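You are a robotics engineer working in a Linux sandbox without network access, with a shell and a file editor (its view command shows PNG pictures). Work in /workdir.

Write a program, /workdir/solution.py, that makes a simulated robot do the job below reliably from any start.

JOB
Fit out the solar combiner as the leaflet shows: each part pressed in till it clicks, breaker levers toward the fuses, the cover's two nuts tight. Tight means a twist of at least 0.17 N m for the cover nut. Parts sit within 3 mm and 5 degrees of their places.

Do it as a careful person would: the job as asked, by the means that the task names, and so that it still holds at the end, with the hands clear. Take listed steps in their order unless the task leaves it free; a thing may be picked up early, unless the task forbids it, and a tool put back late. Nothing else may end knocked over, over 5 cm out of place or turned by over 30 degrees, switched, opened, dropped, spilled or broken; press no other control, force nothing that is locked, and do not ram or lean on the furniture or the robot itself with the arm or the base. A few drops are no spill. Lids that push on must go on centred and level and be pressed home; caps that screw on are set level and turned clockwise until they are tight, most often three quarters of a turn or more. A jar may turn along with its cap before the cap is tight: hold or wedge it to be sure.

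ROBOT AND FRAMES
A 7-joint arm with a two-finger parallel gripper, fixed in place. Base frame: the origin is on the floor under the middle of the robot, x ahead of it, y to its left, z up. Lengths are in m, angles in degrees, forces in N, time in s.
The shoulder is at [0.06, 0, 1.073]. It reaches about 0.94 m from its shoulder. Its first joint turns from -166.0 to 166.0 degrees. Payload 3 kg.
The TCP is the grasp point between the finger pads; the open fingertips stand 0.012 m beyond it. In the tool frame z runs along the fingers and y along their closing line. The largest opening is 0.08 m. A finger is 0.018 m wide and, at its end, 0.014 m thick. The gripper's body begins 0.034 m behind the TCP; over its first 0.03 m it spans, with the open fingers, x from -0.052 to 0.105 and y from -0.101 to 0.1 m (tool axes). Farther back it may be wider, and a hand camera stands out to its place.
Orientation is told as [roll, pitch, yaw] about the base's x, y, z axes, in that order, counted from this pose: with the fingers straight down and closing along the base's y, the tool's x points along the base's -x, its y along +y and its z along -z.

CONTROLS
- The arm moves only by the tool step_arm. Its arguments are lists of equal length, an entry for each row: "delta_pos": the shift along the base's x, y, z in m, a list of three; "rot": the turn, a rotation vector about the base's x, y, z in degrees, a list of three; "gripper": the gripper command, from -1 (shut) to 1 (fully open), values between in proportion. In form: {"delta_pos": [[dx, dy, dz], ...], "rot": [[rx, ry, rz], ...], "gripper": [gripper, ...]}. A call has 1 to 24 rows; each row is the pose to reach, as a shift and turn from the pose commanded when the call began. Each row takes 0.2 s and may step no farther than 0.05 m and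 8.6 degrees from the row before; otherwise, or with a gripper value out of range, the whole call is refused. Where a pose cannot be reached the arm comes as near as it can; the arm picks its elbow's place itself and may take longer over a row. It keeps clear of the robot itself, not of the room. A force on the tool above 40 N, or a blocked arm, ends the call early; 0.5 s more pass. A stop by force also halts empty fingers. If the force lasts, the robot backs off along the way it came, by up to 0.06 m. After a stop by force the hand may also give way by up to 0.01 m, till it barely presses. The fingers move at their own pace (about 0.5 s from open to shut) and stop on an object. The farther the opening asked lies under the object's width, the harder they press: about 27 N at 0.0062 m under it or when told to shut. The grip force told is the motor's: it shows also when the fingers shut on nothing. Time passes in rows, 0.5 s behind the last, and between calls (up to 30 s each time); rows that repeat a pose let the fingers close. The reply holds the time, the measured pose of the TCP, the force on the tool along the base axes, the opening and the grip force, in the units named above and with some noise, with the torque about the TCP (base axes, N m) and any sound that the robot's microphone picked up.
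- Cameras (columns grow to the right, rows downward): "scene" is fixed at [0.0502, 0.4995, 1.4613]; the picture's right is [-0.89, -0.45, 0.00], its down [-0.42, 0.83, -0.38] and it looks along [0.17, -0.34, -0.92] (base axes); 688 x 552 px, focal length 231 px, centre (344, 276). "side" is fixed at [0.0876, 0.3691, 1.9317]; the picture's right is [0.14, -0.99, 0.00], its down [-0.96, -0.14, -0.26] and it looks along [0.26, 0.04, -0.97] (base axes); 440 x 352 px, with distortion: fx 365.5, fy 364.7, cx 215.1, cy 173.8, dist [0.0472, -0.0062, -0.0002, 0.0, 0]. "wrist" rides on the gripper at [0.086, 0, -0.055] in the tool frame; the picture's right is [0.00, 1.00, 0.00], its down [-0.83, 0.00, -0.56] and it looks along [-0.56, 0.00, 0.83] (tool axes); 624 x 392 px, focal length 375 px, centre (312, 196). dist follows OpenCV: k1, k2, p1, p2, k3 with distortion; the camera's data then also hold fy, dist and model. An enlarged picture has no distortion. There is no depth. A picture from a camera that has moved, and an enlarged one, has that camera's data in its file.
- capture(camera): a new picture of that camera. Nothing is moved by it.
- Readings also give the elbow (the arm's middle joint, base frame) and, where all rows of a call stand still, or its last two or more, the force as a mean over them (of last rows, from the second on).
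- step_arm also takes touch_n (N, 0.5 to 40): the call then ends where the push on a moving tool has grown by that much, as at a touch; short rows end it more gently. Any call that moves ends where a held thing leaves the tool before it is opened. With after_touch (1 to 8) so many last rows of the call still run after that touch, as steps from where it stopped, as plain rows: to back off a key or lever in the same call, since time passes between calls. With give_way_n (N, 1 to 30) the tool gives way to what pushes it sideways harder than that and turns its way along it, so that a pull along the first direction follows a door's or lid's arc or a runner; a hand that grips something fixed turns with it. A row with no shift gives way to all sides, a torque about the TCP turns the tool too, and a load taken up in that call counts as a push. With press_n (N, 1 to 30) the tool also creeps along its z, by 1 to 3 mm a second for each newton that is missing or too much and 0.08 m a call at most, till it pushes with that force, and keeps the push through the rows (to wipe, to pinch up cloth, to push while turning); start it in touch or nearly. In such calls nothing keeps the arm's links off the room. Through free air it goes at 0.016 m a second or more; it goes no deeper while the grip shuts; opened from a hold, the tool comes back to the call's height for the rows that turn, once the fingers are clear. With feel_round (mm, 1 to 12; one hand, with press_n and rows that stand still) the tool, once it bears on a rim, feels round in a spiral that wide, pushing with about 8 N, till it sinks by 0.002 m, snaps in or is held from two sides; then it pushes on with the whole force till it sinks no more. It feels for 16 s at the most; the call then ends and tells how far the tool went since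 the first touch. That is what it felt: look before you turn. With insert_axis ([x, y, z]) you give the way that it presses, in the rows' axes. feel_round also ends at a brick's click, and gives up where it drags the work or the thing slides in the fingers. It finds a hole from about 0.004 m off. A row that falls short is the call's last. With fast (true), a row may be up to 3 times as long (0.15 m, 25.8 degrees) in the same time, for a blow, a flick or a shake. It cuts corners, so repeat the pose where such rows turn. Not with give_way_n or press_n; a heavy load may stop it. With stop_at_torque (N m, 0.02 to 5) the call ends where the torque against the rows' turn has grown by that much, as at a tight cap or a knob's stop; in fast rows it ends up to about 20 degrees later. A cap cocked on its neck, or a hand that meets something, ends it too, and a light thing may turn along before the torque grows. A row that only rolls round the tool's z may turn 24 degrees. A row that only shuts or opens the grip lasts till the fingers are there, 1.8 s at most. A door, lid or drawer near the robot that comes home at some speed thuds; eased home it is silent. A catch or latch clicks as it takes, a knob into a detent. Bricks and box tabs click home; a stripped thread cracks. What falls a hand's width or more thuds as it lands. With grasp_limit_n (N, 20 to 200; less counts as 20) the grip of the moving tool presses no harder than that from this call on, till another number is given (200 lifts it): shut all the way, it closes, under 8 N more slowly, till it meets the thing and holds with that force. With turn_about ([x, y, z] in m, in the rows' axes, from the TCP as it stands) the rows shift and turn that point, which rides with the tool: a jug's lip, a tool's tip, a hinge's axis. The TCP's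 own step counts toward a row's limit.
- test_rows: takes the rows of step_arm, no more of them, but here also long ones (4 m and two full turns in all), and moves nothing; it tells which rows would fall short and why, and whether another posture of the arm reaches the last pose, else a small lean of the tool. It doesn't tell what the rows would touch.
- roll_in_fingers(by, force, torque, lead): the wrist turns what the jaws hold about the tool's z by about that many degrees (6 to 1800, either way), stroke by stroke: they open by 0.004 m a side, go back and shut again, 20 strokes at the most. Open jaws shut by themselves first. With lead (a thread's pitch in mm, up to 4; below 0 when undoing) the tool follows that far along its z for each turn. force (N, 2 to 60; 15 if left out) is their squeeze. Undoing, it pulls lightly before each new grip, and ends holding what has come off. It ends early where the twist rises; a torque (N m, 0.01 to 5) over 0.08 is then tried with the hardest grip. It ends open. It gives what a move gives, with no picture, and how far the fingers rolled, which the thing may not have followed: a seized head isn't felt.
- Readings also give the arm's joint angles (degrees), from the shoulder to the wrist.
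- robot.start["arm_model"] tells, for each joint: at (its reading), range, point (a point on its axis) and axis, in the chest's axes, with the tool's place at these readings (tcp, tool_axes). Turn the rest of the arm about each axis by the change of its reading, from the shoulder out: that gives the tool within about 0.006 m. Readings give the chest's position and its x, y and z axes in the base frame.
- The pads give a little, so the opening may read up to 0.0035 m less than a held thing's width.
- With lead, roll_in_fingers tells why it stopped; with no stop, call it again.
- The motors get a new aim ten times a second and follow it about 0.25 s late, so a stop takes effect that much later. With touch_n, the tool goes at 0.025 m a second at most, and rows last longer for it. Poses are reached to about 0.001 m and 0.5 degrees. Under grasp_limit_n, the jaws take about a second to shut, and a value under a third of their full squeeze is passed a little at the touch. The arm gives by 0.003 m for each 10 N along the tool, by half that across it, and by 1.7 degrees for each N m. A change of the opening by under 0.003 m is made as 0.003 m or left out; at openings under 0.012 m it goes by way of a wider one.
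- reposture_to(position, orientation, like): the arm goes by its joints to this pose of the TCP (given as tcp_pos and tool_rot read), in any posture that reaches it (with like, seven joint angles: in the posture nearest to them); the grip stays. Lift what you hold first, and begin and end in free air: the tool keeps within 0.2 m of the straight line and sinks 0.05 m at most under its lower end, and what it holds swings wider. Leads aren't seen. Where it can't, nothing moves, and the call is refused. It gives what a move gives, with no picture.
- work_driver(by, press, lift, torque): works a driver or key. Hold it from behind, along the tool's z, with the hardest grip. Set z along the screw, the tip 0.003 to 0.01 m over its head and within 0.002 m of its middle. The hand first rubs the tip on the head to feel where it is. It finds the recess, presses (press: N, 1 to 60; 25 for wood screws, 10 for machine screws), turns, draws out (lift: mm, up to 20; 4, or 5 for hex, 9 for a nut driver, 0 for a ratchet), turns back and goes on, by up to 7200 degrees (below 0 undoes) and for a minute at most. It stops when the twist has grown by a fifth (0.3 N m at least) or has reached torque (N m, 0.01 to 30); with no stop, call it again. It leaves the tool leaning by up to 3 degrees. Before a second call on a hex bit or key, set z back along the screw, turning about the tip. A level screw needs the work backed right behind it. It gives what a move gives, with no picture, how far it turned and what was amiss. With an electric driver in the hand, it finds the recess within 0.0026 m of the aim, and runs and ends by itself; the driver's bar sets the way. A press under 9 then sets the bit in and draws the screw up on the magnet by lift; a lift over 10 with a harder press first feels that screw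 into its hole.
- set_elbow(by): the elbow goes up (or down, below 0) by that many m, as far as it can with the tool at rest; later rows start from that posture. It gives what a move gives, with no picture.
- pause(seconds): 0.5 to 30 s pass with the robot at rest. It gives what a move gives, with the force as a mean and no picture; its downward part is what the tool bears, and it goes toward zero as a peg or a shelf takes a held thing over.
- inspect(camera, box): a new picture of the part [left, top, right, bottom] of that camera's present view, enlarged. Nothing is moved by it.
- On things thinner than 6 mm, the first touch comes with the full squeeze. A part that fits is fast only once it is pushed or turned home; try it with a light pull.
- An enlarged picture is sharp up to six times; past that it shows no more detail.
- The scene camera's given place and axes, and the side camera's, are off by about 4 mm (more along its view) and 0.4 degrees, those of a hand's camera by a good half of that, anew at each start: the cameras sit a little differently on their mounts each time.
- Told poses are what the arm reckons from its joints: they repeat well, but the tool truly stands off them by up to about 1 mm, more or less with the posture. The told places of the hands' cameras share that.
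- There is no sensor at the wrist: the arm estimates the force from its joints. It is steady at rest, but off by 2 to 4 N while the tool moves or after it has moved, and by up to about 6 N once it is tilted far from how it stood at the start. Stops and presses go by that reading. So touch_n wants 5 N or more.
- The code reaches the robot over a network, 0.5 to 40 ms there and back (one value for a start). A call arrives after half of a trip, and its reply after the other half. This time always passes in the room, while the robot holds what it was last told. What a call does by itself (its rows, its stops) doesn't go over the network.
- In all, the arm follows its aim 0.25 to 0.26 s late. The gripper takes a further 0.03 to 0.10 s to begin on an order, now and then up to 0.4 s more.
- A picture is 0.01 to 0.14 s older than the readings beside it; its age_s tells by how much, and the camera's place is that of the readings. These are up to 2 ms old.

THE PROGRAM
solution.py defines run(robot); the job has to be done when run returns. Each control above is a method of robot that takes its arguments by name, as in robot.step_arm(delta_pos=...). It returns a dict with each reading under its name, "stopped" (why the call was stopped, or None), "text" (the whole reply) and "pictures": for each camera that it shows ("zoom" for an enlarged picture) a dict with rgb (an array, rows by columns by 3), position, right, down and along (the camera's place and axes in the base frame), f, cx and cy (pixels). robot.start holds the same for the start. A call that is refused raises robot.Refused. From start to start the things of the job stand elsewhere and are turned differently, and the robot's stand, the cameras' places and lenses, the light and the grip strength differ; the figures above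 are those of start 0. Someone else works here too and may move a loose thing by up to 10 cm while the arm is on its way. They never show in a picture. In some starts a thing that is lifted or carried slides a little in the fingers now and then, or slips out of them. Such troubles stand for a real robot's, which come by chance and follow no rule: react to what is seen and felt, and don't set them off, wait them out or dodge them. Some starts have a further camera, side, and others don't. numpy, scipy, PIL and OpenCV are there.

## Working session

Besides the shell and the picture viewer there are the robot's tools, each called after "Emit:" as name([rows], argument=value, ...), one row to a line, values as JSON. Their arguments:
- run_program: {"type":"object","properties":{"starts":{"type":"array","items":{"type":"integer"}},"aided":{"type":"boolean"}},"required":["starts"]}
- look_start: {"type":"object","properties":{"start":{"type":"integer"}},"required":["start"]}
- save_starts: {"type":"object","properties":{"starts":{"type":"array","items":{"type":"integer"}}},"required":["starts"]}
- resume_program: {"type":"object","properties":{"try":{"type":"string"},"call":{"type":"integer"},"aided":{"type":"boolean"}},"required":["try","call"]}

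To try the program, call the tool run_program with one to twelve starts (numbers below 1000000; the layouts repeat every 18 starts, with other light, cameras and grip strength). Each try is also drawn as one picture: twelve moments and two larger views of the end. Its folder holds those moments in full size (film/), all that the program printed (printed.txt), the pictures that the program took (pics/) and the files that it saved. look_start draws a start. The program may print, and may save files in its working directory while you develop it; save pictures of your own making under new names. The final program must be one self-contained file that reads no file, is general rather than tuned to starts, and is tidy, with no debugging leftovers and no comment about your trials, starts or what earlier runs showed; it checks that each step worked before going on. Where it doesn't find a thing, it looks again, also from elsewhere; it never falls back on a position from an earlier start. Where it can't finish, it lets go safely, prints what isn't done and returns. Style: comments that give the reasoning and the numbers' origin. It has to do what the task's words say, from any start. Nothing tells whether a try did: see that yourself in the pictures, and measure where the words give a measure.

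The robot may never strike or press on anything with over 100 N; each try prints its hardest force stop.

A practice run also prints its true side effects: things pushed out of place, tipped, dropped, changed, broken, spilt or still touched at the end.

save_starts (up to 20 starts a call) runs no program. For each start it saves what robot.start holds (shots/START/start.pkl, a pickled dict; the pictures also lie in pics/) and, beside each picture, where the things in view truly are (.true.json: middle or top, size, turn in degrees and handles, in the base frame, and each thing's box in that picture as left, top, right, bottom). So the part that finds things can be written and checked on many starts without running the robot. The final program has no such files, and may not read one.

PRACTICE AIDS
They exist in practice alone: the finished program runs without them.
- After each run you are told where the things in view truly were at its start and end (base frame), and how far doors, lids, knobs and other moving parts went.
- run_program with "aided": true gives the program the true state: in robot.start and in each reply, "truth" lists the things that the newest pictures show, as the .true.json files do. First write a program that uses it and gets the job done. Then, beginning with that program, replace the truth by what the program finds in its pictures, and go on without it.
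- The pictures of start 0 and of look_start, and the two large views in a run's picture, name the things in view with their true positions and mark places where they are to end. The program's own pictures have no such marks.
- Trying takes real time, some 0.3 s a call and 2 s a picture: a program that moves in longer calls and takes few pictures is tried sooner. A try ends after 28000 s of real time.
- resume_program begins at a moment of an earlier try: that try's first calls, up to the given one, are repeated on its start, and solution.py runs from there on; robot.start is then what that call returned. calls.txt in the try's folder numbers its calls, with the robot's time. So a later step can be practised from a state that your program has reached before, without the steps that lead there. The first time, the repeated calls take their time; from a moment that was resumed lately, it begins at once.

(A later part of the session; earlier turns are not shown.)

```bash
cd /workdir && cat src/a_head.py src/b_kin.py src/c_shape.py src/d_models.py
```

```text
"""Fits out the solar combiner in the leaflet's order.

Surge plugs (red, green, red), breakers, comb bar, fuses (blue, yellow, yellow,
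blue), fuse guard, clear cover, cover nuts.

Everything is located by fitting edge models to the hand camera's pictures. Just
before a part goes in, part and box are measured in one picture, so the errors of
the camera and of the arm cancel and a slide in the fingers is allowed for.

Poses are 4 x 4 matrices. Lengths are in m (shapes are given in mm), angles in degrees.
"""
import functools
import itertools
import re

import cv2
import numpy as np
from scipy.spatial import ConvexHull
from scipy.spatial.transform import Rotation

MM = 0.001
UP = np.array([0.0, 0.0, 1.0])
TABLE_Z = 0.740  # height of the bench top


class Trouble(Exception):
    """A step did not work out; the message says what was seen or felt."""


# ---------------------------------------------------------------- poses

def pose(position=(0, 0, 0), axes=np.eye(3)):
    out = np.eye(4)
    out[:3, :3], out[:3, 3] = axes, position
    return out


def shift(x=0.0, y=0.0, z=0.0):
    return pose((x, y, z))


def turn(axis, degrees):
    i, j = {'x': (1, 2), 'y': (2, 0), 'z': (0, 1)}[axis]
    out, c, s = np.eye(4), np.cos(np.radians(degrees)), np.sin(np.radians(degrees))
    out[i, i], out[i, j], out[j, i], out[j, j] = c, -s, s, c
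    return out


def twist(v):
    """Pose from a shift (m) and a rotation vector (rad)."""
    return pose(v[:3], Rotation.from_rotvec(v[3:6]).as_matrix())


def inverse(p):
    return pose(-p[:3, :3].T @ p[:3, 3], p[:3, :3].T)


def apply(p, points):
    return np.asarray(points, float) @ p[:3, :3].T + p[:3, 3]


def heading(v):
    return float(np.degrees(np.arctan2(v[1], v[0])))


def wrap(degrees, period=360.0):
    return (degrees + period / 2) % period - period / 2


def turn_between(a, b):
    """Rotation vector (degrees, base axes) that takes pose a to pose b."""
    return Rotation.from_matrix(b[:3, :3] @ a[:3, :3].T).as_rotvec(degrees=True)


def apart(a, b):
    """Distance and angle between two poses."""
    return float(np.linalg.norm(a[:3, 3] - b[:3, 3])), float(np.linalg.norm(turn_between(a, b)))


def raised(p, by):
    return shift(z=by) @ p


def at_height(p, z):
    return raised(p, z - p[2, 3])


FINGERS_DOWN = turn('y', 180)


def tool_pose(position, yaw, lean=0.0):
    """Fingers down. A lean above 0 lifts the camera's side, about the closing line."""
    return pose(position) @ turn('z', yaw) @ turn('y', lean) @ FINGERS_DOWN


def tool_yaw(p):
    return heading(p[:3, 1]) - 90


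# ---------------------------------------------------------------- kinematics

STRAIGHT_ELBOW = 27.0  # the fourth joint's reading


class Chain:
    """The arm's joints as robot.start tells them; used to plan what can be reached."""

    def __init__(self, start):
        model = start['arm_model']
        chest = pose(start['chest position'], np.array(start['chest axes']).T)
        self.zero = np.array(model['at'], float)
        self.low, self.high = np.array(model['range'], float).T
        self.points = apply(chest, model['point'])
        self.axes = np.array(model['axis']) @ chest[:3, :3].T
        self.axes /= np.linalg.norm(self.axes, axis=1)[:, None]
        self.tool = chest @ pose(model['tcp'], Rotation.from_matrix(np.array(model['tool_axes']).T).as_matrix())
        self.shoulder = self.points[0]
        self.skew = np.array([np.cross(np.eye(3), a) for a in self.axes])

    def forward(self, joints):
        """The tool's pose, and a point on and the axis of each joint."""
        angle = np.radians(joints - self.zero)[:, None, None]
        turns = np.eye(3) + np.sin(angle) * self.skew + (1 - np.cos(angle)) * (self.skew @ self.skew)
        axes, position = np.eye(3), np.zeros(3)
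        points, lines = np.empty((7, 3)), np.empty((7, 3))
        for k in range(7):
            points[k], lines[k] = axes @ self.points[k] + position, axes @ self.axes[k]
            axes = axes @ turns[k]
            position = points[k] - axes @ self.points[k]
        return pose(position, axes) @ self.tool, points, lines

    def bearing(self, p):
        return heading(p[:3, 3] - self.shoulder)

    def too_far(self, goal):
        """The stretched arm spans 0.72 m; its last joint lies 0.088 m beyond that and 0.21 m behind the TCP."""
        return np.linalg.norm(goal[:3, 3] - 0.21 * goal[:3, 2] - self.shoulder) > 0.81

    def solve(self, goal, spare=6.0):
        """Joint angles for a pose, elbow up and `spare` degrees inside each limit, or None."""
        bearing = self.bearing(goal)
        roll = wrap(bearing - tool_yaw(goal) + 45) - 45  # the last joint's range is centred on -45
        joints = np.array([bearing, 25, 0, 100, 0, 55, roll], float)
        low, high = self.low + spare, self.high - spare
        low[3] = STRAIGHT_ELBOW + 9
        low[2], high[2] = -20.0, 20.0  # the elbow is to stay up
        for _ in range(0 if self.too_far(goal) else 16):
            now, points, lines = self.forward(joints)
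            miss = np.r_[goal[:3, 3] - now[:3, 3], 0.3 * np.radians(turn_between(now, goal))]
            if np.linalg.norm(miss) < 3e-4:
                return joints
            jacobian = np.r_[np.cross(lines, now[:3, 3] - points).T, 0.3 * lines.T]
            jacobian[:, 2] *= 0.3  # swing the elbow sideways only where that is needed
            step = jacobian.T @ np.linalg.solve(jacobian @ jacobian.T + 2e-4 * np.eye(6), miss)
            step[2] *= 0.3
            step = np.degrees(step)
            joints = np.clip(joints + step * min(1.0, 25 / np.abs(step).max()), low, high)
        return None

    def arc(self, start, goal):
        """Poses along a swing round the shoulder, turning the hand the way that keeps its last joint in range."""
        def polar(p):
            out = p[:3, 3] - self.shoulder
            bearing, yaw = heading(out), tool_yaw(p)
            tilt = Rotation.from_matrix((turn('z', -yaw) @ p @ FINGERS_DOWN)[:3, :3]).as_rotvec()
            return np.r_[np.hypot(*out[:2]), bearing, p[2, 3], wrap(yaw - bearing - 45) + 45, tilt]

        a, b = polar(start), polar(goal)
        distance, angle = apart(start, goal)
        for count in itertools.count(max(1, int(distance / 0.04), int(max(angle, abs(b[1] + b[3] - a[1] - a[3])) / 7))):
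            poses = []
            for k in range(count + 1):
                radius, bearing, z, yaw, *tilt = a + (b - a) * k / count
                poses.append(shift(*self.shoulder[:2], z) @ turn('z', bearing) @ shift(radius)
                             @ turn('z', yaw) @ twist(np.r_[0, 0, 0, tilt]) @ FINGERS_DOWN)
            if (np.max([apart(p, q) for p, q in zip(poses, poses[1:])], axis=0) < (0.04, 7.0)).all():
                return poses[1:]


# ---------------------------------------------------------------- shapes

def block(x, y, z, colour=None, bevel=(0, 0)):
    """A block from its three ranges; bevel cuts its lower and its upper rim."""
    rings = [(z[0], bevel[0]), (z[0] + bevel[0], 0), (z[1] - bevel[1], 0), (z[1], bevel[1])]
    return [(a, b, h) for h, cut in rings for a in (x[0] + cut, x[1] - cut) for b in (y[0] + cut, y[1] - cut)], colour


def round_bar(diameter, span, colour=None, centre=(0, 0), axis='z'):
    angles = np.arange(24) * np.pi / 12
    ring = np.c_[np.cos(angles), np.sin(angles)] * diameter / 2 + centre
    return [(a, b, h) if axis == 'z' else (a, h, b) for h in span for a, b in ring], colour


def joined(first, second):
    """The convex solid that spans two others."""
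    return first[0] + second[0], first[1]


def patch(x, y, z, colour=None, facing=UP):
    """A printed rectangle: a range along two axes, one number along the axis that it faces."""
    a, b, c, d = itertools.product(*(v if np.ndim(v) else (v,) for v in (x, y, z)))
    return np.array([a, b, d, c], float), colour, np.array(facing, float)


def disc(diameter, x, y, z, colour=None):
    return np.array(round_bar(diameter, (z,), centre=(x, y))[0])[::2], colour, UP


class Shape:
    """Convex solids and flat prints, with samples along their edges and on their coloured faces."""

    def __init__(self, solids, prints=(), spacing=2.5, solid_edges=True):
        self.planes, self.solids, rows, self.coats = [], [], [], {}
        for corners, colour in solids:
            hull = ConvexHull(np.unique(np.array(corners, float), axis=0) * MM)
            self.planes.append(np.unique(hull.equations.round(6), axis=0))
            self.solids.append(hull.points[hull.vertices])
            for face, others in enumerate(hull.neighbors if solid_edges else ()):
                n1 = hull.equations[face, :3]
                self._coat(colour, hull.points[hull.simplices[face]], n1)
                for k, other in enumerate(others):
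                    n2 = hull.equations[other, :3]
                    if face < other and n1 @ n2 < 0.999:
                        a, b = hull.points[np.delete(hull.simplices[face], k)]
                        rows += self._along(a, b, n1, n2, n1 @ n2 < 0.8, spacing)
        for corners, colour, normal in prints:
            for a, b in zip(corners * MM, np.roll(corners, -1, 0) * MM):
                rows += self._along(a, b, normal, normal, True, spacing)
                self._coat(colour, np.array([a, b, corners.mean(0) * MM]), normal)
        self.point, self.tangent, self.n1, self.n2, self.crease = (
            [np.array(column) for column in zip(*rows)] if rows else [None] * 5)
        self.coats = {colour: [np.array(column) for column in zip(*spots)] for colour, spots in self.coats.items()}
        self.parts = {colour: np.concatenate([part[0] for part in (*solids, *prints) if part[1] == colour]) * MM
                      for colour in self.coats}
        self.corners = np.concatenate(self.solids)
        self.firsts = np.cumsum([0] + [len(s) for s in self.solids[:-1]])
        self.low, self.high = self.corners.min(0), self.corners.max(0)
        self.middle, self.radius = (self.low + self.high) / 2, np.linalg.norm(self.high - self.low) / 2

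    @staticmethod
    def _along(a, b, n1, n2, crease, spacing):
        length = np.linalg.norm(b - a)
        count = int(round(length / (spacing * MM))) or int(length > MM)
        return [(a + (b - a) * (k + 1) / (count + 1), (b - a) / length, n1, n2, crease) for k in range(count)]

    def _coat(self, colour, triangle, normal):
        area = np.linalg.norm(np.cross(triangle[1] - triangle[0], triangle[2] - triangle[0])) / 2
        if colour and area > 4 * MM * MM:
            n = int(np.clip(np.sqrt(area) / (7 * MM), 0, 4))
            shares = np.array([(i, j, n - i - j) for i in range(n + 1) for j in range(n + 1 - i)]) + 0.6
            spots = shares @ triangle / (n + 1.8)
            self.coats.setdefault(colour, []).extend((p, normal * area / len(spots)) for p in spots)

    def distance(self, points):
        """How far points (own frame) lie outside; never more than the true distance."""
        return np.min([(points @ p[:, :3].T + p[:, 3]).max(1) for p in self.planes], axis=0)

    def hides(self, points, eye, grown=-0.3 * MM):
        """Which lines of sight (own frame) pass through the shape."""
        hidden, sight = np.zeros(len(points), bool), eye - points
        nearest = np.clip(((self.middle - points) * sight).sum(1) / (sight ** 2).sum(1), 0, 1)
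        near = np.linalg.norm(points + nearest[:, None] * sight - self.middle, axis=1) < self.radius + 3 * MM
        for p in self.planes if near.any() else ():
            depth, rate = points[near] @ p[:, :3].T + p[:, 3] - grown, sight[near] @ p[:, :3].T
            when = -depth / np.where(np.abs(rate) < 1e-12, 1e-12, rate)
            enter, leave = np.where(rate < 0, when, 0).max(1), np.where(rate >= 0, when, 1).min(1)
            hidden[near] |= np.maximum(enter, 0) < np.minimum(leave, 1)
        return hidden

    def edges(self, at, eye):
        """Indices of the edge samples that show from `eye`: outline, creases and prints."""
        eye = apply(inverse(at), eye)
        sight = eye - self.point
        sight /= np.linalg.norm(sight, axis=1)[:, None]
        c1, c2 = (sight * self.n1).sum(1), (sight * self.n2).sum(1)
        index = np.flatnonzero((c1 * c2 < 0) | (self.crease & (np.minimum(c1, c2) > 0.12)))
        return index[~self.hides(self.point[index], eye)]

    def faces(self, at, eye):
        """For each colour: the points of that colour that show from `eye`, and the area that each stands for."""
        own_eye = apply(inverse(at), eye)
        for colour, (points, areas) in self.coats.items():
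            sight = own_eye - points
            weight = (sight * areas).sum(1) / np.linalg.norm(sight, axis=1)
            seen = weight > 0
            seen[seen] = ~self.hides(points[seen], own_eye)
            yield colour, apply(at, points[seen]), weight[seen]


def gap(first, first_at, second, second_at):
    """The clearance between two shapes, from their extents along separating axes; never more than it truly is."""
    between = inverse(first_at) @ second_at
    rough = np.linalg.norm(apply(between, second.middle) - first.middle) - first.radius - second.radius
    if rough > 0.03:
        return rough
    own, other = np.eye(3), between[:3, :3].T
    axes = np.r_[own, other, np.cross(own[:, None], other).reshape(9, 3), [apply(between, second.middle) * (1, 1, 0)]]
    length = np.linalg.norm(axes, axis=1)
    axes = axes[length > 0.01] / length[length > 0.01, None]
    a, b = first.corners @ axes.T, apply(between, second.corners) @ axes.T
    ahead = np.minimum.reduceat(b, second.firsts) - np.maximum.reduceat(a, first.firsts)[:, None]
    behind = np.minimum.reduceat(a, first.firsts)[:, None] - np.maximum.reduceat(b, second.firsts)
    return float(np.maximum(ahead, behind).max(2).min())


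# ---------------------------------------------------------------- the kit
# All sizes were measured in calibrated close-up pictures.
# The box's frame: origin on the bench under its middle, x toward the breakers, y to the rear.

FLOOR = 16.3  # the floor of the pockets, which is also the level of the colour marks
POCKET_Y, CLIP_Y = 40.0, -52.0
PLUG_POCKETS = (('red plug', -67.0), ('green plug', -45.5), ('red plug', -24.0))
BREAKER_POCKETS = (24.0, 45.5, 67.0)
FUSE_CLIPS = (('blue fuse', -48.0), ('yellow fuse', -16.0), ('yellow fuse', 16.0), ('blue fuse', 48.0))
POSTS = (-103.0, 103.0)
POST_TOP, STUD_TOP, RIM_TOP = 95.5, 106.0, 33.0


def both(half):
    return -half, half


def _box():
    marks = [(x, CLIP_Y, 12.2, 24.2, kind.split()[0]) for kind, x in FUSE_CLIPS]
    marks += [(x, 8, 16.2, 10.2, kind.split()[0]) for kind, x in PLUG_POCKETS]
    pockets = [x for _, x in PLUG_POCKETS] + list(BREAKER_POCKETS)
    marks += [(x, POCKET_Y + dy, 6.2, 8.2, 'copper') for x in pockets for dy in both(13)]
    prints = [patch((x - w / 2, x + w / 2), (y - d / 2, y + d / 2), FLOOR, colour) for x, y, w, d, colour in marks]
    solids = [block(both(124), span, (0, RIM_TOP)) for span in ((-101, -93), (93, 101))]
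    solids += [block(span, both(101), (0, RIM_TOP)) for span in ((-124, -116), (116, 124))]
    solids += [block(both(136), both(12), (0, 5)), block(both(60), (-113, -100), (0, 24))]  # fixing tabs, cable glands
    solids += [round_bar(16, (0, POST_TOP), centre=(x, 0)) for x in POSTS]
    solids += [round_bar(6, (POST_TOP, STUD_TOP), centre=(x, 0)) for x in POSTS]
    for centre, half in ((-45.5, 23), (45.5, 39.5)):  # the pockets' walls
        y, z = (POCKET_Y - half - 1.5, POCKET_Y + half + 1.5), (0, FLOOR + 11)
        solids += [block((x - 1.5, x + 1.5), y, z) for x in centre + 21.5 * np.arange(-1.5, 2)]
        solids += [block((centre - 33, centre + 33), (e - 1, e + 1), z) for e in (POCKET_Y - half, POCKET_Y + half)]
    solids += [block(both(60), span, (0, FLOOR + 19)) for span in ((-81, -67), (-37, -23))]  # the rows of clips
    solids += [block(both(116), both(93), (0, FLOOR - 0.5))]
    return Shape(solids, prints, solid_edges=False)


BOX = _box()


class Kind:
    """A sort of loose thing. All its measures are given in mm.

    sign: the colour that gives it away, about how wide that patch is and where its middle lies.
    rests: the ways it can lie, likeliest first, each with the turn about the vertical after which it looks the same.
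    holds: the line along which the fingers close, the width there and where the pads' middle goes; best first.
    top: where the shut fingers can push it down, and the line along which they then lie side by side.
    bulk: the room that it takes up, where that is more than what shows in pictures.
    """

    def __init__(self, name, shape, sign, rests, holds=(), top=None, bulk=None):
        self.name, self.shape, self.bulk = name, shape, bulk or shape
        self.sign, self.sign_at = (sign[0], sign[1] * MM), np.array(sign[2]) * MM
        self.rests, self.round = rests, rests[0][1] == 0
        self.holds = [(np.array(line), width * MM, np.array(point) * MM) for line, width, point in holds]
        self.top = top and (np.array(top[0]) * MM, top[1])

    def resting(self, rest, position, yaw):
        """The pose in which it lies with its middle above `position`."""
        at = turn('z', yaw) @ rest
        middle = apply(at, self.shape.middle)
        return pose(np.asarray(position) - (middle[0], middle[1], apply(at, self.bulk.corners)[:, 2].min())) @ at

    def levelled(self, at, floor):
        """The pose next to `at` in which one of its axes is vertical and it stands on the floor."""
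        axis = at[:3, np.abs(at[2, :3]).argmax()]
        rest = twist(np.r_[0, 0, 0, np.cross(axis * np.sign(axis[2]), UP)]) @ pose(axes=at[:3, :3])
        return self.resting(rest, (*apply(at, self.shape.middle)[:2], floor), 0)

    def squared(self, at):
        """The same without a change in height, and only if it is nearly level; small tilts are errors of the fit."""
        level = self.levelled(at, 0)
        level = raised(level, (apply(at, self.shape.middle) - apply(level, self.shape.middle))[2])
        return level if apart(level, at)[1] < 6 else at

    def unspun(self, at, before):
        """A round thing's turn about its own axis does not show, so it is kept as it was."""
        return at @ turn('z', -heading((inverse(before) @ at)[:2, 0])) if self.round else at


X, Y, Z = np.eye(3)
UPRIGHT, UPSIDE_DOWN = np.eye(4), turn('y', 180)
ON_LEFT, ON_RIGHT, ON_BACK = turn('y', -90), turn('y', 90), turn('x', -90)


def _plug(colour):
    shape = Shape([block(both(9), both(22.5), (0, 54), colour, (1.4, 1.0))])
    rests = [(ON_LEFT, 180), (UPRIGHT, 180), (ON_BACK, 180)]
    holds = [(Y, 45, (0, 0, z)) for z in (43, 27, 11)] + [(Z, 54, (0, y, 27)) for y in (0, -12, 12)]
    holds += [(X, 18, (0, y, z)) for y, z in ((0, 43), (-12, 27), (12, 27), (0, 11))]
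    holds += [(Y, 45, (0, 0, z)) for z in (50, 4)]  # by its very end, at the end of the arm's reach
    return Kind(colour + ' plug', shape, (colour, 22, (0, 0, 27)), rests, holds, ((0, 0, 54), Y))


def _fuse(colour):
    solids = [round_bar(14, both(16), colour, axis='y')]
    solids += [round_bar(14.1, span, 'plain', axis='y') for span in ((-25.4, -16), (16, 25.4))]
    holds = [(X, 14, (0, y, 3)) for y in (0, -14, 14)] + [(Y, 51, (0, 0, 3))]
    return Kind(colour + ' fuse', Shape(solids), (colour, 7, (0, 0, 0)), [(UPRIGHT, 180)], holds, ((0, 0, 7), Y))


def _breaker():  # the lever is on its -y side, the hole for the comb on its +y side
    solids = [block(both(9), both(39), (0, 44.5), 'pale', (1.8, 0)), block(both(9), both(22.5), (44.5, 67), 'pale'),
              block(both(5.8), (-16.3, -7.2), (67, 74), 'blue', (0, 0.6))]
    rests = [(UPRIGHT, 360), (ON_LEFT, 360), (ON_RIGHT, 360)]
    holds = [(Y, 45, (0, 0, 58)), (X, 18, (0, 0, 57)), (Z, 67, (0, 9, 33))] + [(Z, 44.5, (0, y, 22)) for y in both(33)]
    shape = Shape(solids, [disc(6.5, 0, 31, 44.5)])
    return Kind('breaker', shape, ('blue', 7, (0, -12, 71)), rests, holds, ((0, 9, 67), Y))


def _comb():
    solids = [block(both(28.8), both(6), (10, 23.3), 'dark'), block(both(9.75), both(5.9), (23.3, 43), 'dark')]
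    solids += [round_bar(4, (0.5, 10), centre=(x, 0)) for x in (-21.5, 0, 21.5)]
    stripes = [patch(both(27.5), y, (11.5, 15.9), 'copper', (0, np.sign(y), 0)) for y in both(6)]
    holds = [(X, 19.5, (0, 0, 41)), (X, 19.5, (0, 0, 35)), (X, 58, (0, 0, 17)), (Z, 43, (0, 0, 21.5)), (Y, 12, (0, 0, 33))]
    shape = Shape(solids, stripes, 2.0)
    return Kind('comb bar', shape, ('dark', 12, (0, 0, 25)), [(ON_BACK, 360)], holds, ((0, 0, 43), X))


def _nut():
    shape = Shape([round_bar(14.7, (0, 9.3), 'dark'), round_bar(21.8, (9.3, 23.8), 'dark')])
    holds = [(turn('z', angle)[:3, 0], 22, (0, 0, 17)) for angle in range(0, 180, 30)]
    return Kind('cover nut', shape, ('dark', 12, (0, 0, 15)), [(UPRIGHT, 0), (UPSIDE_DOWN, 0), (ON_BACK, 360)], holds)


def _guard():
    solids = [block(both(68.8), both(33), (0, 33.4), 'orange'), block(both(24.5), both(5), (33.4, 51.8), 'orange')]
    holds = [(X, 49, (0, 0, 44)), (X, 49, (0, 0, 48)), (Y, 10, (0, 0, 44))] + [(Y, 66, (x, 0, 25)) for x in both(50)]
    shape = Shape(solids, spacing=4)
    return Kind('fuse guard', shape, ('orange', 60, (0, 0, 30)), [(UPRIGHT, 180)], holds, ((0, 0, 52), X))


def _cover():  # only its handle shows well
    handle = block(both(49.8), both(15), (74, 94.5))
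    shape = Shape([handle], [patch(both(45), both(14.5), 94.5, 'yellow')], 3)
    bulk = Shape([handle, block(both(124), both(101), (0, 75))], solid_edges=False)
    return Kind('clear cover', shape, ('yellow', 36, (0, 0, 94.5)), [(UPRIGHT, 180)], [(Y, 30, (0, 0, 86))], bulk=bulk)


def _board():  # two tall ribs at one end; those between the fuses are low
    ribs = [block((x - 4, x + 4), both(29), (BOARD_TOP, 19)) for x in (76, 90)]
    shape = Shape([block(both(110), both(32), (0, BOARD_TOP), 'wood')], spacing=4)
    bulk = Shape([block(both(110), both(32), (0, 11))] + ribs, solid_edges=False)
    return Kind('fuse board', shape, ('wood', 90, (50, 0, BOARD_TOP)), [(UPRIGHT, 360)], bulk=bulk)


BOARD_TOP = 8.0
KINDS = {kind.name: kind for kind in (_guard(), _cover(), _board(), _plug('red'), _plug('green'),
                                      _fuse('blue'), _fuse('yellow'), _breaker(), _nut(), _comb())}

# The leaflet leans back from its lower edge; in its frame y runs up the sheet and z stands out of it.
LEAFLET = Shape([block(both(210), (0, 328), (-6, 0))], solid_edges=False)
LEAFLET_LEAN = turn('x', 54)


class Step:
    """One part and its place in the box (mm).

    entry: how far above its seat it first meets the box. spins: the turns at which it fits.
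    inside: the height above its seat under which it is known to have gone in. push: the force (N) to put it in with.
    short: how far above its seat the fingers must let go, to push it home from above afterwards.
    lean: how far the hand may lean meanwhile.
    """

    def __init__(self, name, place, entry, inside, push=26, spins=(0, 180), short=0.0, lean=25):
        self.kind, self.push, self.lean = KINDS[name], push, lean
        self.entry, self.inside, self.short = entry * MM, inside * MM, short * MM
        self.seats = [pose(np.array(place) * MM) @ turn('z', spin) for spin in spins]


STEPS = ([Step(name, (x, POCKET_Y, FLOOR), 12, 5) for name, x in PLUG_POCKETS]
         + [Step('breaker', (x, POCKET_Y, FLOOR - 0.3), 12, 5, spins=(0,)) for x in BREAKER_POCKETS]
         + [Step('comb bar', (BREAKER_POCKETS[1], POCKET_Y + 31, FLOOR + 34.2), 10, 7.5, push=8, short=5.5, lean=46)]
         + [Step(name, (x, CLIP_Y, FLOOR + 10.3), 16, 4) for name, x in FUSE_CLIPS]
         + [Step('fuse guard', (0, CLIP_Y, 5.7), 30, 4), Step('clear cover', (0, 0, 26.4), 9, 3, push=15)]
         + [Step('cover nut', (x, 0, 101), 10, 12, push=7, spins=range(0, 360, 30), lean=2) for x in POSTS])
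```

```bash
cd /workdir && cat src/e_vision.py src/f_fit.py
```

```text
# ---------------------------------------------------------------- pictures

def ramp(value, low, high):
    return np.clip((value - low) / (high - low), 0, 1)


def grey_of(rgb):
    """The colour cast: the median tint of the pixels that are nearly grey, as most of the room is."""
    pixels = np.asarray(rgb, np.float32)[::3, ::3].reshape(-1, 3) + 1
    tint = pixels / pixels.mean(1, keepdims=True)
    plain = (np.ptp(tint, axis=1) < 0.3) & (pixels.mean(1) > 25) & (pixels.max(1) < 245)
    return np.median(tint[plain], axis=0) if plain.sum() > 50 else np.ones(3, np.float32)


# The kit's colours in the plane (log red/green, log green/blue): hue, its spread and the least strength.
HUES = {'red': (0, 12, 0.20), 'orange': (40, 12, 0.42), 'copper': (40, 15, 0.12), 'wood': (51, 10, 0.14),
        'yellow': (79, 9, 0.26), 'green': (139, 20, 0.12), 'blue': (-115, 20, 0.12)}


class Picture:
    """A picture with its camera. `mount` corrects the told camera pose, in the camera's own axes.

    blockers: (shape, pose) of what stands in the way of the view.
    """

    def __init__(self, data, mount=np.eye(4), grey=None, blockers=()):
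        axes = Rotation.from_matrix(np.c_[data['right'], data['down'], data['along']]).as_matrix()
        self.told = pose(data['position'], axes)
        self.focus = np.array([data['f'], data.get('fy', data['f'])])
        self.centre = np.array([data['cx'], data['cy']]) - 0.5
        self.bend = data.get('dist', (0, 0))[:2]
        self.rgb = cv2.GaussianBlur(np.asarray(data['rgb'], np.float32), (0, 0), 0.8)
        self.grey = grey_of(self.rgb) if grey is None else grey
        self.size = np.array(self.rgb.shape[1::-1])
        self.blockers, self.line_maps = list(blockers), {}
        self.remount(mount)

    def remount(self, mount):
        self.pose = self.told @ mount
        self.eye = self.pose[:3, 3]

    def project(self, points):
        local = (np.asarray(points) - self.eye) @ self.pose[:3, :3]
        flat = local[..., :2] / np.maximum(local[..., 2:], 1e-3)
        r2 = np.minimum((flat ** 2).sum(-1, keepdims=True), 2.0)
        return flat * (1 + self.bend[0] * r2 + self.bend[1] * r2 ** 2) * self.focus + self.centre

    def point_at(self, pixel, z):
        """Where the hand camera's line of sight through a pixel has height z."""
        ray = self.pose[:3, :3] @ np.r_[(pixel - self.centre) / self.focus, 1]
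        return self.eye + ray * (z - self.eye[2]) / min(ray[2], -0.05)

    def scale(self, points):
        """Pixels per metre at these points."""
        return self.focus[0] / np.maximum((np.asarray(points) - self.eye) @ self.pose[:3, 2], 1e-3)

    def shows(self, pixels, border=2):
        return ((pixels >= border) & (pixels <= self.size - 1 - border)).all(-1)

    def sample(self, pixels, image):
        grid = np.clip(pixels, -9, 9999).astype(np.float32).reshape(-1, pixels.shape[-2], 2)
        values = cv2.remap(image, grid, None, cv2.INTER_LINEAR, borderMode=cv2.BORDER_REPLICATE)
        return values.reshape(pixels.shape[:-1] + values.shape[2:])

    def unblocked(self, points, blockers=()):
        seen = self.shows(self.project(points), 4)
        for shape, where in self.blockers + list(blockers):
            back = inverse(where)
            seen[seen] = ~shape.hides(apply(back, points[seen]), apply(back, self.eye), grown=1.5 * MM)
        return seen

    def share_seen(self, shape, at, blockers=()):
        """The share of a shape's edges that nothing hides."""
        return self.unblocked(apply(at, shape.point[shape.edges(at, self.eye)]), blockers).mean()

    def colours(self):
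        """How much each pixel looks like each of the kit's colours, 0 to 1."""
        logs = np.log(self.rgb / self.grey + 12).astype(np.float32)  # the offset calms the grain in dark places
        warm, sunny = logs[..., 0] - logs[..., 1], logs[..., 1] - logs[..., 2]
        hue, strength = np.degrees(np.arctan2(sunny, warm)), np.hypot(warm, sunny)
        maps = {name: ramp(np.abs(wrap(hue - middle)), spread + 9, spread) * ramp(strength, least, least + 0.12)
                for name, (middle, spread, least) in HUES.items()}
        maps['wood'] *= ramp(strength, 0.62, 0.52)
        maps['plain'] = ramp(strength, 0.24, 0.12)
        # Dark and pale are told against the surroundings, since the light falls off along the bench.
        light = logs.mean(2)
        around = cv2.medianBlur(cv2.resize(light * 40, None, fx=0.25, fy=0.25).astype(np.uint8), 31)
        light -= cv2.resize(around, tuple(self.size)).astype(np.float32) / 40
        maps['dark'] = maps['plain'] * ramp(light, -0.12, -0.40)
        maps['pale'] = maps['plain'] * ramp(light, -0.60, 0.15)
        return maps

    def lines(self, colour):
        """The direction of edges as a vector at twice their angle, about 1 long on the sharpest edge nearby."""
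        if colour not in self.line_maps:
            layers = np.dstack([np.sqrt(self.rgb + 8), cv2.GaussianBlur(self.colours[colour], (0, 0), 0.8) * 2.5])
            dx, dy = (cv2.Sobel(layers, -1, *order) / 8 for order in ((1, 0), (0, 1)))
            xx, yy, xy = (dx * dx).sum(2), (dy * dy).sum(2), (dx * dy).sum(2)
            sharpest = cv2.dilate(xx + yy, np.ones((5, 5), np.uint8)) + 0.25 ** 2
            self.line_maps[colour] = 1.4 * cv2.GaussianBlur(np.dstack([xx - yy, 2 * xy]) / sharpest[..., None], (0, 0), 1)
        return self.line_maps[colour]

    def outside(self, shapes):
        """A map that is 0 on and just around these shapes, and 1 elsewhere."""
        free = np.ones(self.rgb.shape[:2], np.float32)
        for shape, at in shapes:
            for corners in shape.solids:
                outline = cv2.convexHull(self.project(apply(at, corners)).clip(-5000, 5000).round().astype(np.int32))
                cv2.fillConvexPoly(free, outline, 0)
                cv2.polylines(free, [outline], True, 0, 5)
        return free

    def colour_match(self, shape, at, offsets=np.zeros((1, 2)), blockers=()):
        """How well a shape's colours are borne out (0 to 1), for each of some shifts in pixels."""
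        matches = []
        for colour, points, weight in shape.faces(at, self.eye):
            seen = self.unblocked(points, blockers)
            if seen.any():
                values = self.sample(self.project(points[seen]) + offsets[:, None], self.colours[colour])
                matches.append(values @ weight[seen] / weight[seen].sum())
        return np.mean(matches, axis=0) if matches else np.zeros(len(offsets))

    def line_match(self, shape, at, offsets, colour):
        """How well a shape's edges are borne out (0 to 1), for each of some shifts in pixels."""
        index = shape.edges(at, self.eye)[::2]
        points = apply(at, shape.point[index])
        pixels = self.project(points)
        dx, dy = (self.project(points + shape.tangent[index] @ at[:3, :3].T * MM) - pixels).T
        wanted = np.c_[dy * dy - dx * dx, -2 * dx * dy] * (self.shows(pixels) / (dx * dx + dy * dy + 1e-9))[:, None]
        found = self.sample(pixels + offsets[:, None], self.lines(colour)).reshape(len(offsets), -1)
        return (found @ wanted.ravel().astype(np.float32)).clip(0) / len(index)

    def outline_match(self, shape, at, offsets, colour):
        """How well a colour stops at the outline of a shape's part of that colour (0 to 1), for each shift."""
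        outline = cv2.convexHull(self.project(apply(at, shape.parts[colour])).astype(np.float32))[:, 0]
        sides = np.roll(outline, -1, 0) - outline
        lengths = np.linalg.norm(sides, axis=1) + 1e-6
        ends = np.cumsum(lengths)
        along = (np.arange(32) + 0.5) / 32 * ends[-1]
        k = np.searchsorted(ends, along)
        pixels = outline[k] + sides[k] * (1 + (along - ends[k]) / lengths[k])[:, None]
        outward = 2 * sides[k, ::-1] * (1, -1) / lengths[k, None]
        inner, outer = (self.sample(pixels + side * outward + offsets[:, None], self.colours[colour]) for side in both(1))
        return (inner - outer).mean(1).clip(0)

    def likeliest(self, shape, poses, span, colour):
        """Tries these poses, each slid by up to `span` m along the bench. Returns the few that match best."""
        scale = self.scale(apply(poses[0], shape.middle))
        steps = np.linspace(-span, span, 2 * int(span / max(2 * MM, 1.5 / scale)) + 3) * scale
        offsets = np.array(list(itertools.product(steps, steps)))
        scores = [self.line_match(shape, at, offsets, colour) for at in poses]
        if colour != 'dark':  # shadows run on from dark things
            scores = [(score + self.outline_match(shape, at, offsets, colour)) / 2 for score, at in zip(scores, poses)]
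        finds = []
        for score, at in sorted(zip(scores, poses), key=lambda pair: -pair[0].max())[:6]:
            likely = np.argsort(-score)[:30]
            score = score[likely] * (0.3 + 0.7 * self.colour_match(shape, at, offsets[likely]))
            finds += [(value, at, offsets[k]) for value, k in zip(score, likely)]
        finds.sort(key=lambda find: -find[0])
        chosen = []
        for value, at, offset in finds:
            if value < max(0.15, 0.8 * finds[0][0]) or len(chosen) == 3:
                break
            middle = apply(at, shape.middle)
            at = pose(self.point_at(self.project(middle) + offset, middle[2]) - middle) @ at
            if all(np.abs(apply(at - other, shape.corners)).max() > 3.5 * MM for other in chosen):
                chosen.append(at)
        return chosen

    def patches(self, colour, width, known):
        """The middles (pixels) of patches of a colour, about `width` m wide or more, that no known shape explains."""
        sigma = 0.4 * width * self.scale(self.point_at(self.centre, TABLE_Z))
        level = cv2.GaussianBlur(self.colours[colour] * self.outside(self.blockers + known), (0, 0), sigma)
        # A wider blur on top makes the middle of an evenly coloured patch its highest point.
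        height = level + cv2.GaussianBlur(level, (0, 0), 1.5 * sigma)
        window = np.ones((2 * int(2 * sigma) + 1,) * 2, np.uint8)
        rows, columns = np.nonzero((height >= cv2.dilate(height, window)) & (level > 0.3))
        return np.c_[columns, rows][np.argsort(-level[rows, columns])].astype(float)


BOX_MATCH = 0.75  # the box's marks match by 0.9 and more, other things by 0.6 at most


def spot_box(picture):
    """Looks for the box's row of colour marks. Returns how well it matches (0 to 1) and the box's pose."""
    step = 2.5 * MM
    xs, ys = np.arange(-0.5, 1.0, step), np.arange(-1.0, 1.0, step)
    pixels = picture.project(np.dstack(np.broadcast_arrays(xs[None], ys[:, None], TABLE_Z + FLOOR * MM)))
    maps = {colour: cv2.GaussianBlur(picture.sample(pixels, picture.colours[colour]) * picture.shows(pixels), (0, 0), 1.2)
            for colour in ('red', 'green', 'blue', 'yellow', 'plain')}  # blurred, so that the best match is a peak
    marks = [(kind.split()[0], x, CLIP_Y + dy, 1.0) for kind, x in FUSE_CLIPS for dy in both(5)]
    marks += [(kind.split()[0], x, 8, 1.0) for kind, x in PLUG_POCKETS]
    marks += [('plain', x, CLIP_Y, 0.5) for x in (-80, -32, 0, 32, 80)] + [('plain', x, -12, 0.5) for x in (-40, 0, 40)]
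    rows, columns = np.nonzero(maps['yellow'] > 0.3)
    best = (0.0, np.eye(4))
    for yaw in range(0, 360, 3) if len(rows) else ():
        for anchor in both(16):  # either yellow mark
            score = 0
            for colour, x, y, weight in marks:
                dx, dy, _ = np.round(apply(turn('z', yaw), [x - anchor, y - CLIP_Y, 0]) * MM / step).astype(int)
                score = score + weight * maps[colour][np.clip(rows + dy, 0, len(ys) - 1),
                                                      np.clip(columns + dx, 0, len(xs) - 1)]
            k = np.argmax(score)
            match = float(score[k]) / sum(mark[3] for mark in marks)
            if match > best[0]:
                best = (match, shift(xs[columns[k]], ys[rows[k]], TABLE_Z) @ turn('z', yaw)
                        @ shift(-anchor * MM, -CLIP_Y * MM))
    return best


def spot_leaflet(pictures, box):
    """Looks behind the box for a sheet that is lighter than the bench. Returns how well it matches, and its pose."""
    along, up = np.linspace(-195, 195, 20), np.linspace(20, 150, 6)
    inside, outside = (np.array([(x, bottom, 0) for x in along] + [(x, y, 0) for x in both(side) for y in up]) * MM
                       for bottom, side in ((6, 203), (-14, 222)))
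    places = np.array(list(itertools.product(range(-300, 301, 10), range(120, 330, 6), [0]))) * MM
    lights = [np.where(p.outside(p.blockers + [(BOX, box)]), np.log(p.rgb.mean(2) + 12), np.nan) for p in pictures]
    lights = [cv2.copyMakeBorder(light[1:-1, 1:-1], 1, 1, 1, 1, cv2.BORDER_CONSTANT, value=np.nan) for light in lights]
    best = (0.0, None)
    for yaw in range(-30, 31, 2):
        leaning = turn('z', yaw) @ LEAFLET_LEAN
        points = [apply(box, places[:, None] + apply(leaning, side)) for side in (inside, outside)]
        step = np.array([p.sample(p.project(points[0]), light) - p.sample(p.project(points[1]), light)
                         for p, light in zip(pictures, lights)])
        score = (np.nansum((step / 0.3).clip(-1, 1), axis=0) / np.isfinite(step).sum(0).clip(1)).mean(1)
        if score.max() > best[0]:
            best = (float(score.max()), box @ pose(places[score.argmax()]) @ leaning)
    return best


# ---------------------------------------------------------------- fitting shapes to pictures

class Edges:
    """The steps in colour that a picture shows across a shape's edges, within `reach` of where they are expected."""

    def __init__(self, picture, shape, at, reach, blockers=()):
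        index = shape.edges(at, picture.eye)
        points = apply(at, shape.point[index])
        pixels, scale = picture.project(points), picture.scale(points)
        along = picture.project(points + shape.tangent[index] @ at[:3, :3].T * MM) - pixels
        length = np.linalg.norm(along, axis=1)
        keep = picture.unblocked(points, blockers) & (length > 0.25 * scale * MM)
        self.picture, self.own, self.pixels, self.scale = picture, shape.point[index[keep]], pixels[keep], scale[keep]
        along = along[keep] / length[keep, None]
        self.normal = np.c_[-along[:, 1], along[:, 0]]
        if not len(self):
            self.offsets = self.strength = np.zeros((0, 1))
            return
        half = int(np.ceil(reach * np.median(self.scale) * 2)) + 5
        steps = np.arange(-half, half + 1) * 0.5
        line = self.pixels[:, None] + steps[:, None] * self.normal[:, None]
        profile = np.mean([picture.sample(line + k * along[:, None], picture.rgb) for k in (-1.5, 0, 1.5)], axis=0)
        profile = np.sqrt(profile + 8)  # evens out the contrast between light and shade
        slope = np.linalg.norm(profile[:, 4:] - profile[:, :-4], axis=2)
        left, mid, right = slope[:, :-2], slope[:, 1:-1], slope[:, 2:]
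        peak = (mid >= left) & (mid > right)
        self.offsets = steps[3:-3] + 0.25 * np.clip((left - right) / np.minimum(left + right - 2 * mid, -1e-6), -2, 2)
        # Grain gives slopes up to about 0.25; the ripples that sharpening leaves beside a step are discounted.
        rival = cv2.dilate(mid, np.ones((1, 15), np.uint8))
        self.strength = peak * mid ** 2 / (mid ** 2 + 0.5 ** 2) * np.clip(2.5 * mid / (rival + 1e-6) - 0.5, 0, 1)

    def __len__(self):
        return len(self.own)

    def misses(self, at, spread):
        """For each sample: how far (m) the likeliest step lies from the edge, and how much it is trusted."""
        here = ((self.picture.project(apply(at, self.own)) - self.pixels) * self.normal).sum(1)
        miss = (self.offsets - here[:, None]) / self.scale[:, None]
        spread = np.maximum(spread, 0.6 / self.scale)[:, None]
        trust = self.strength * np.exp(-0.5 * (miss / spread) ** 2)
        rows, best = np.arange(len(self)), trust.argmax(1)
        return miss[rows, best], trust[rows, best]

    def gradient(self, at):
        """The samples, and the direction in space that moves each across its edge in the picture."""
        points, axes = apply(at, self.own), self.picture.pose[:3, :3]
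        local = (points - self.picture.eye) @ axes
        return points, np.c_[self.normal, -(self.normal * local[:, :2]).sum(1) / local[:, 2]] @ axes.T


ON_BENCH = (20, 20, 0.7, 1.0, 1.0, 20)  # freedom (mm and degrees) of a thing that rests on the bench
EDGE_NOISE = 0.4 * MM
INDEPENDENT = 40  # the errors of neighbouring samples go together, so a fit's samples count as this many at most


def fit(shape, at, pictures, freedom=ON_BENCH, reach=3.0, axes=np.eye(3), blockers=()):
    """Moves a shape onto its edges in the pictures, from up to `reach` mm off.

    freedom: how far it may plausibly be shifted along (mm) and turned about (degrees) each of `axes`.
    Returns the pose and the share of its visible edges that the pictures bear out.
    """
    frame = pose(apply(at, shape.middle), axes)
    start, moved = inverse(frame) @ at, np.zeros(6)
    stiffness = np.diag(1 / np.r_[np.array(freedom[:3]) * MM, np.radians(freedom[3:])] ** 2)
    spread = reach * MM * 0.7
    while True:
        found = [e for e in (Edges(p, shape, at, 2 * spread, blockers) for p in pictures) if len(e)]
        count = sum(map(len, found))
        if count < 12:
            return at, 0.0
        for _ in range(4):
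            normal, right = stiffness.copy(), -stiffness @ moved
            for edges in found:
                miss, trust = edges.misses(at, spread)
                points, across = edges.gradient(at)
                rows = np.c_[across @ axes, np.cross(points - apply(at, shape.middle), across) @ axes]
                weighted = rows.T * trust * min(1, INDEPENDENT / count) / max(EDGE_NOISE, spread / 2) ** 2
                normal, right = normal + weighted @ rows, right + weighted @ miss
            moved = moved + np.linalg.solve(normal, right)
            at = frame @ twist(moved) @ start
        if spread < 0.5 * MM:
            return at, float(np.concatenate([e.misses(at, 0.5 * MM)[1] for e in found]).mean())
        spread *= 0.55


def calibrate(box, pictures):
    """Finds the box's pose and the hand camera's mounting error from views of the box from several places.

    Each view may be a little off by itself too, as the arm's reckoning is.
    Returns the box's pose and the mount's correction.
    """
    views = []
    for picture in pictures:
        match, at = spot_box(picture)
        if match > BOX_MATCH and apart(at, box)[0] < 0.03:
            at, quality = fit(BOX, at, [picture], (10, 10, 4, 0.4, 0.4, 5))
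            edges = Edges(picture, BOX, at, MM)
            miss, trust = edges.misses(at, 0.4 * MM)
            if quality > 0.6:
                views.append((edges, edges.pixels + (miss * edges.scale)[:, None] * edges.normal,
                              np.sqrt(trust) / EDGE_NOISE / edges.scale))
    if len(views) < 2:
        raise Trouble('the box does not show clearly in the hand camera')
    # Box: free on the bench. Mount and views: as far off as the robot's description allows.
    sigma = np.r_[0.05, 0.05, 0.5 * MM, 1e-4, 1e-4, 0.2, [2.5 * MM] * 3, [0.004] * 3,
                  ([0.3 * MM] * 3 + [0.0007] * 3) * len(views)]

    def residuals(v):
        out = [v / sigma]
        for k, (edges, target, weight) in enumerate(views):
            edges.picture.remount(twist(v[6:12]) @ twist(v[12 + 6 * k:]))
            pixels = edges.picture.project(apply(box @ twist(v[:6]), edges.own))
            out.append(((pixels - target) * edges.normal).sum(1) * weight)
        return np.concatenate(out)

    v = np.zeros(len(sigma))
    for _ in range(4):
        now = residuals(v)
        jacobian = np.array([(residuals(v + d) - now) / 1e-6 for d in 1e-6 * np.eye(len(v))]).T
        v -= np.linalg.lstsq(jacobian, now, rcond=None)[0]
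    for picture in pictures:
        picture.remount(twist(v[6:12]))
    return box @ twist(v[:6]), twist(v[6:12])
```

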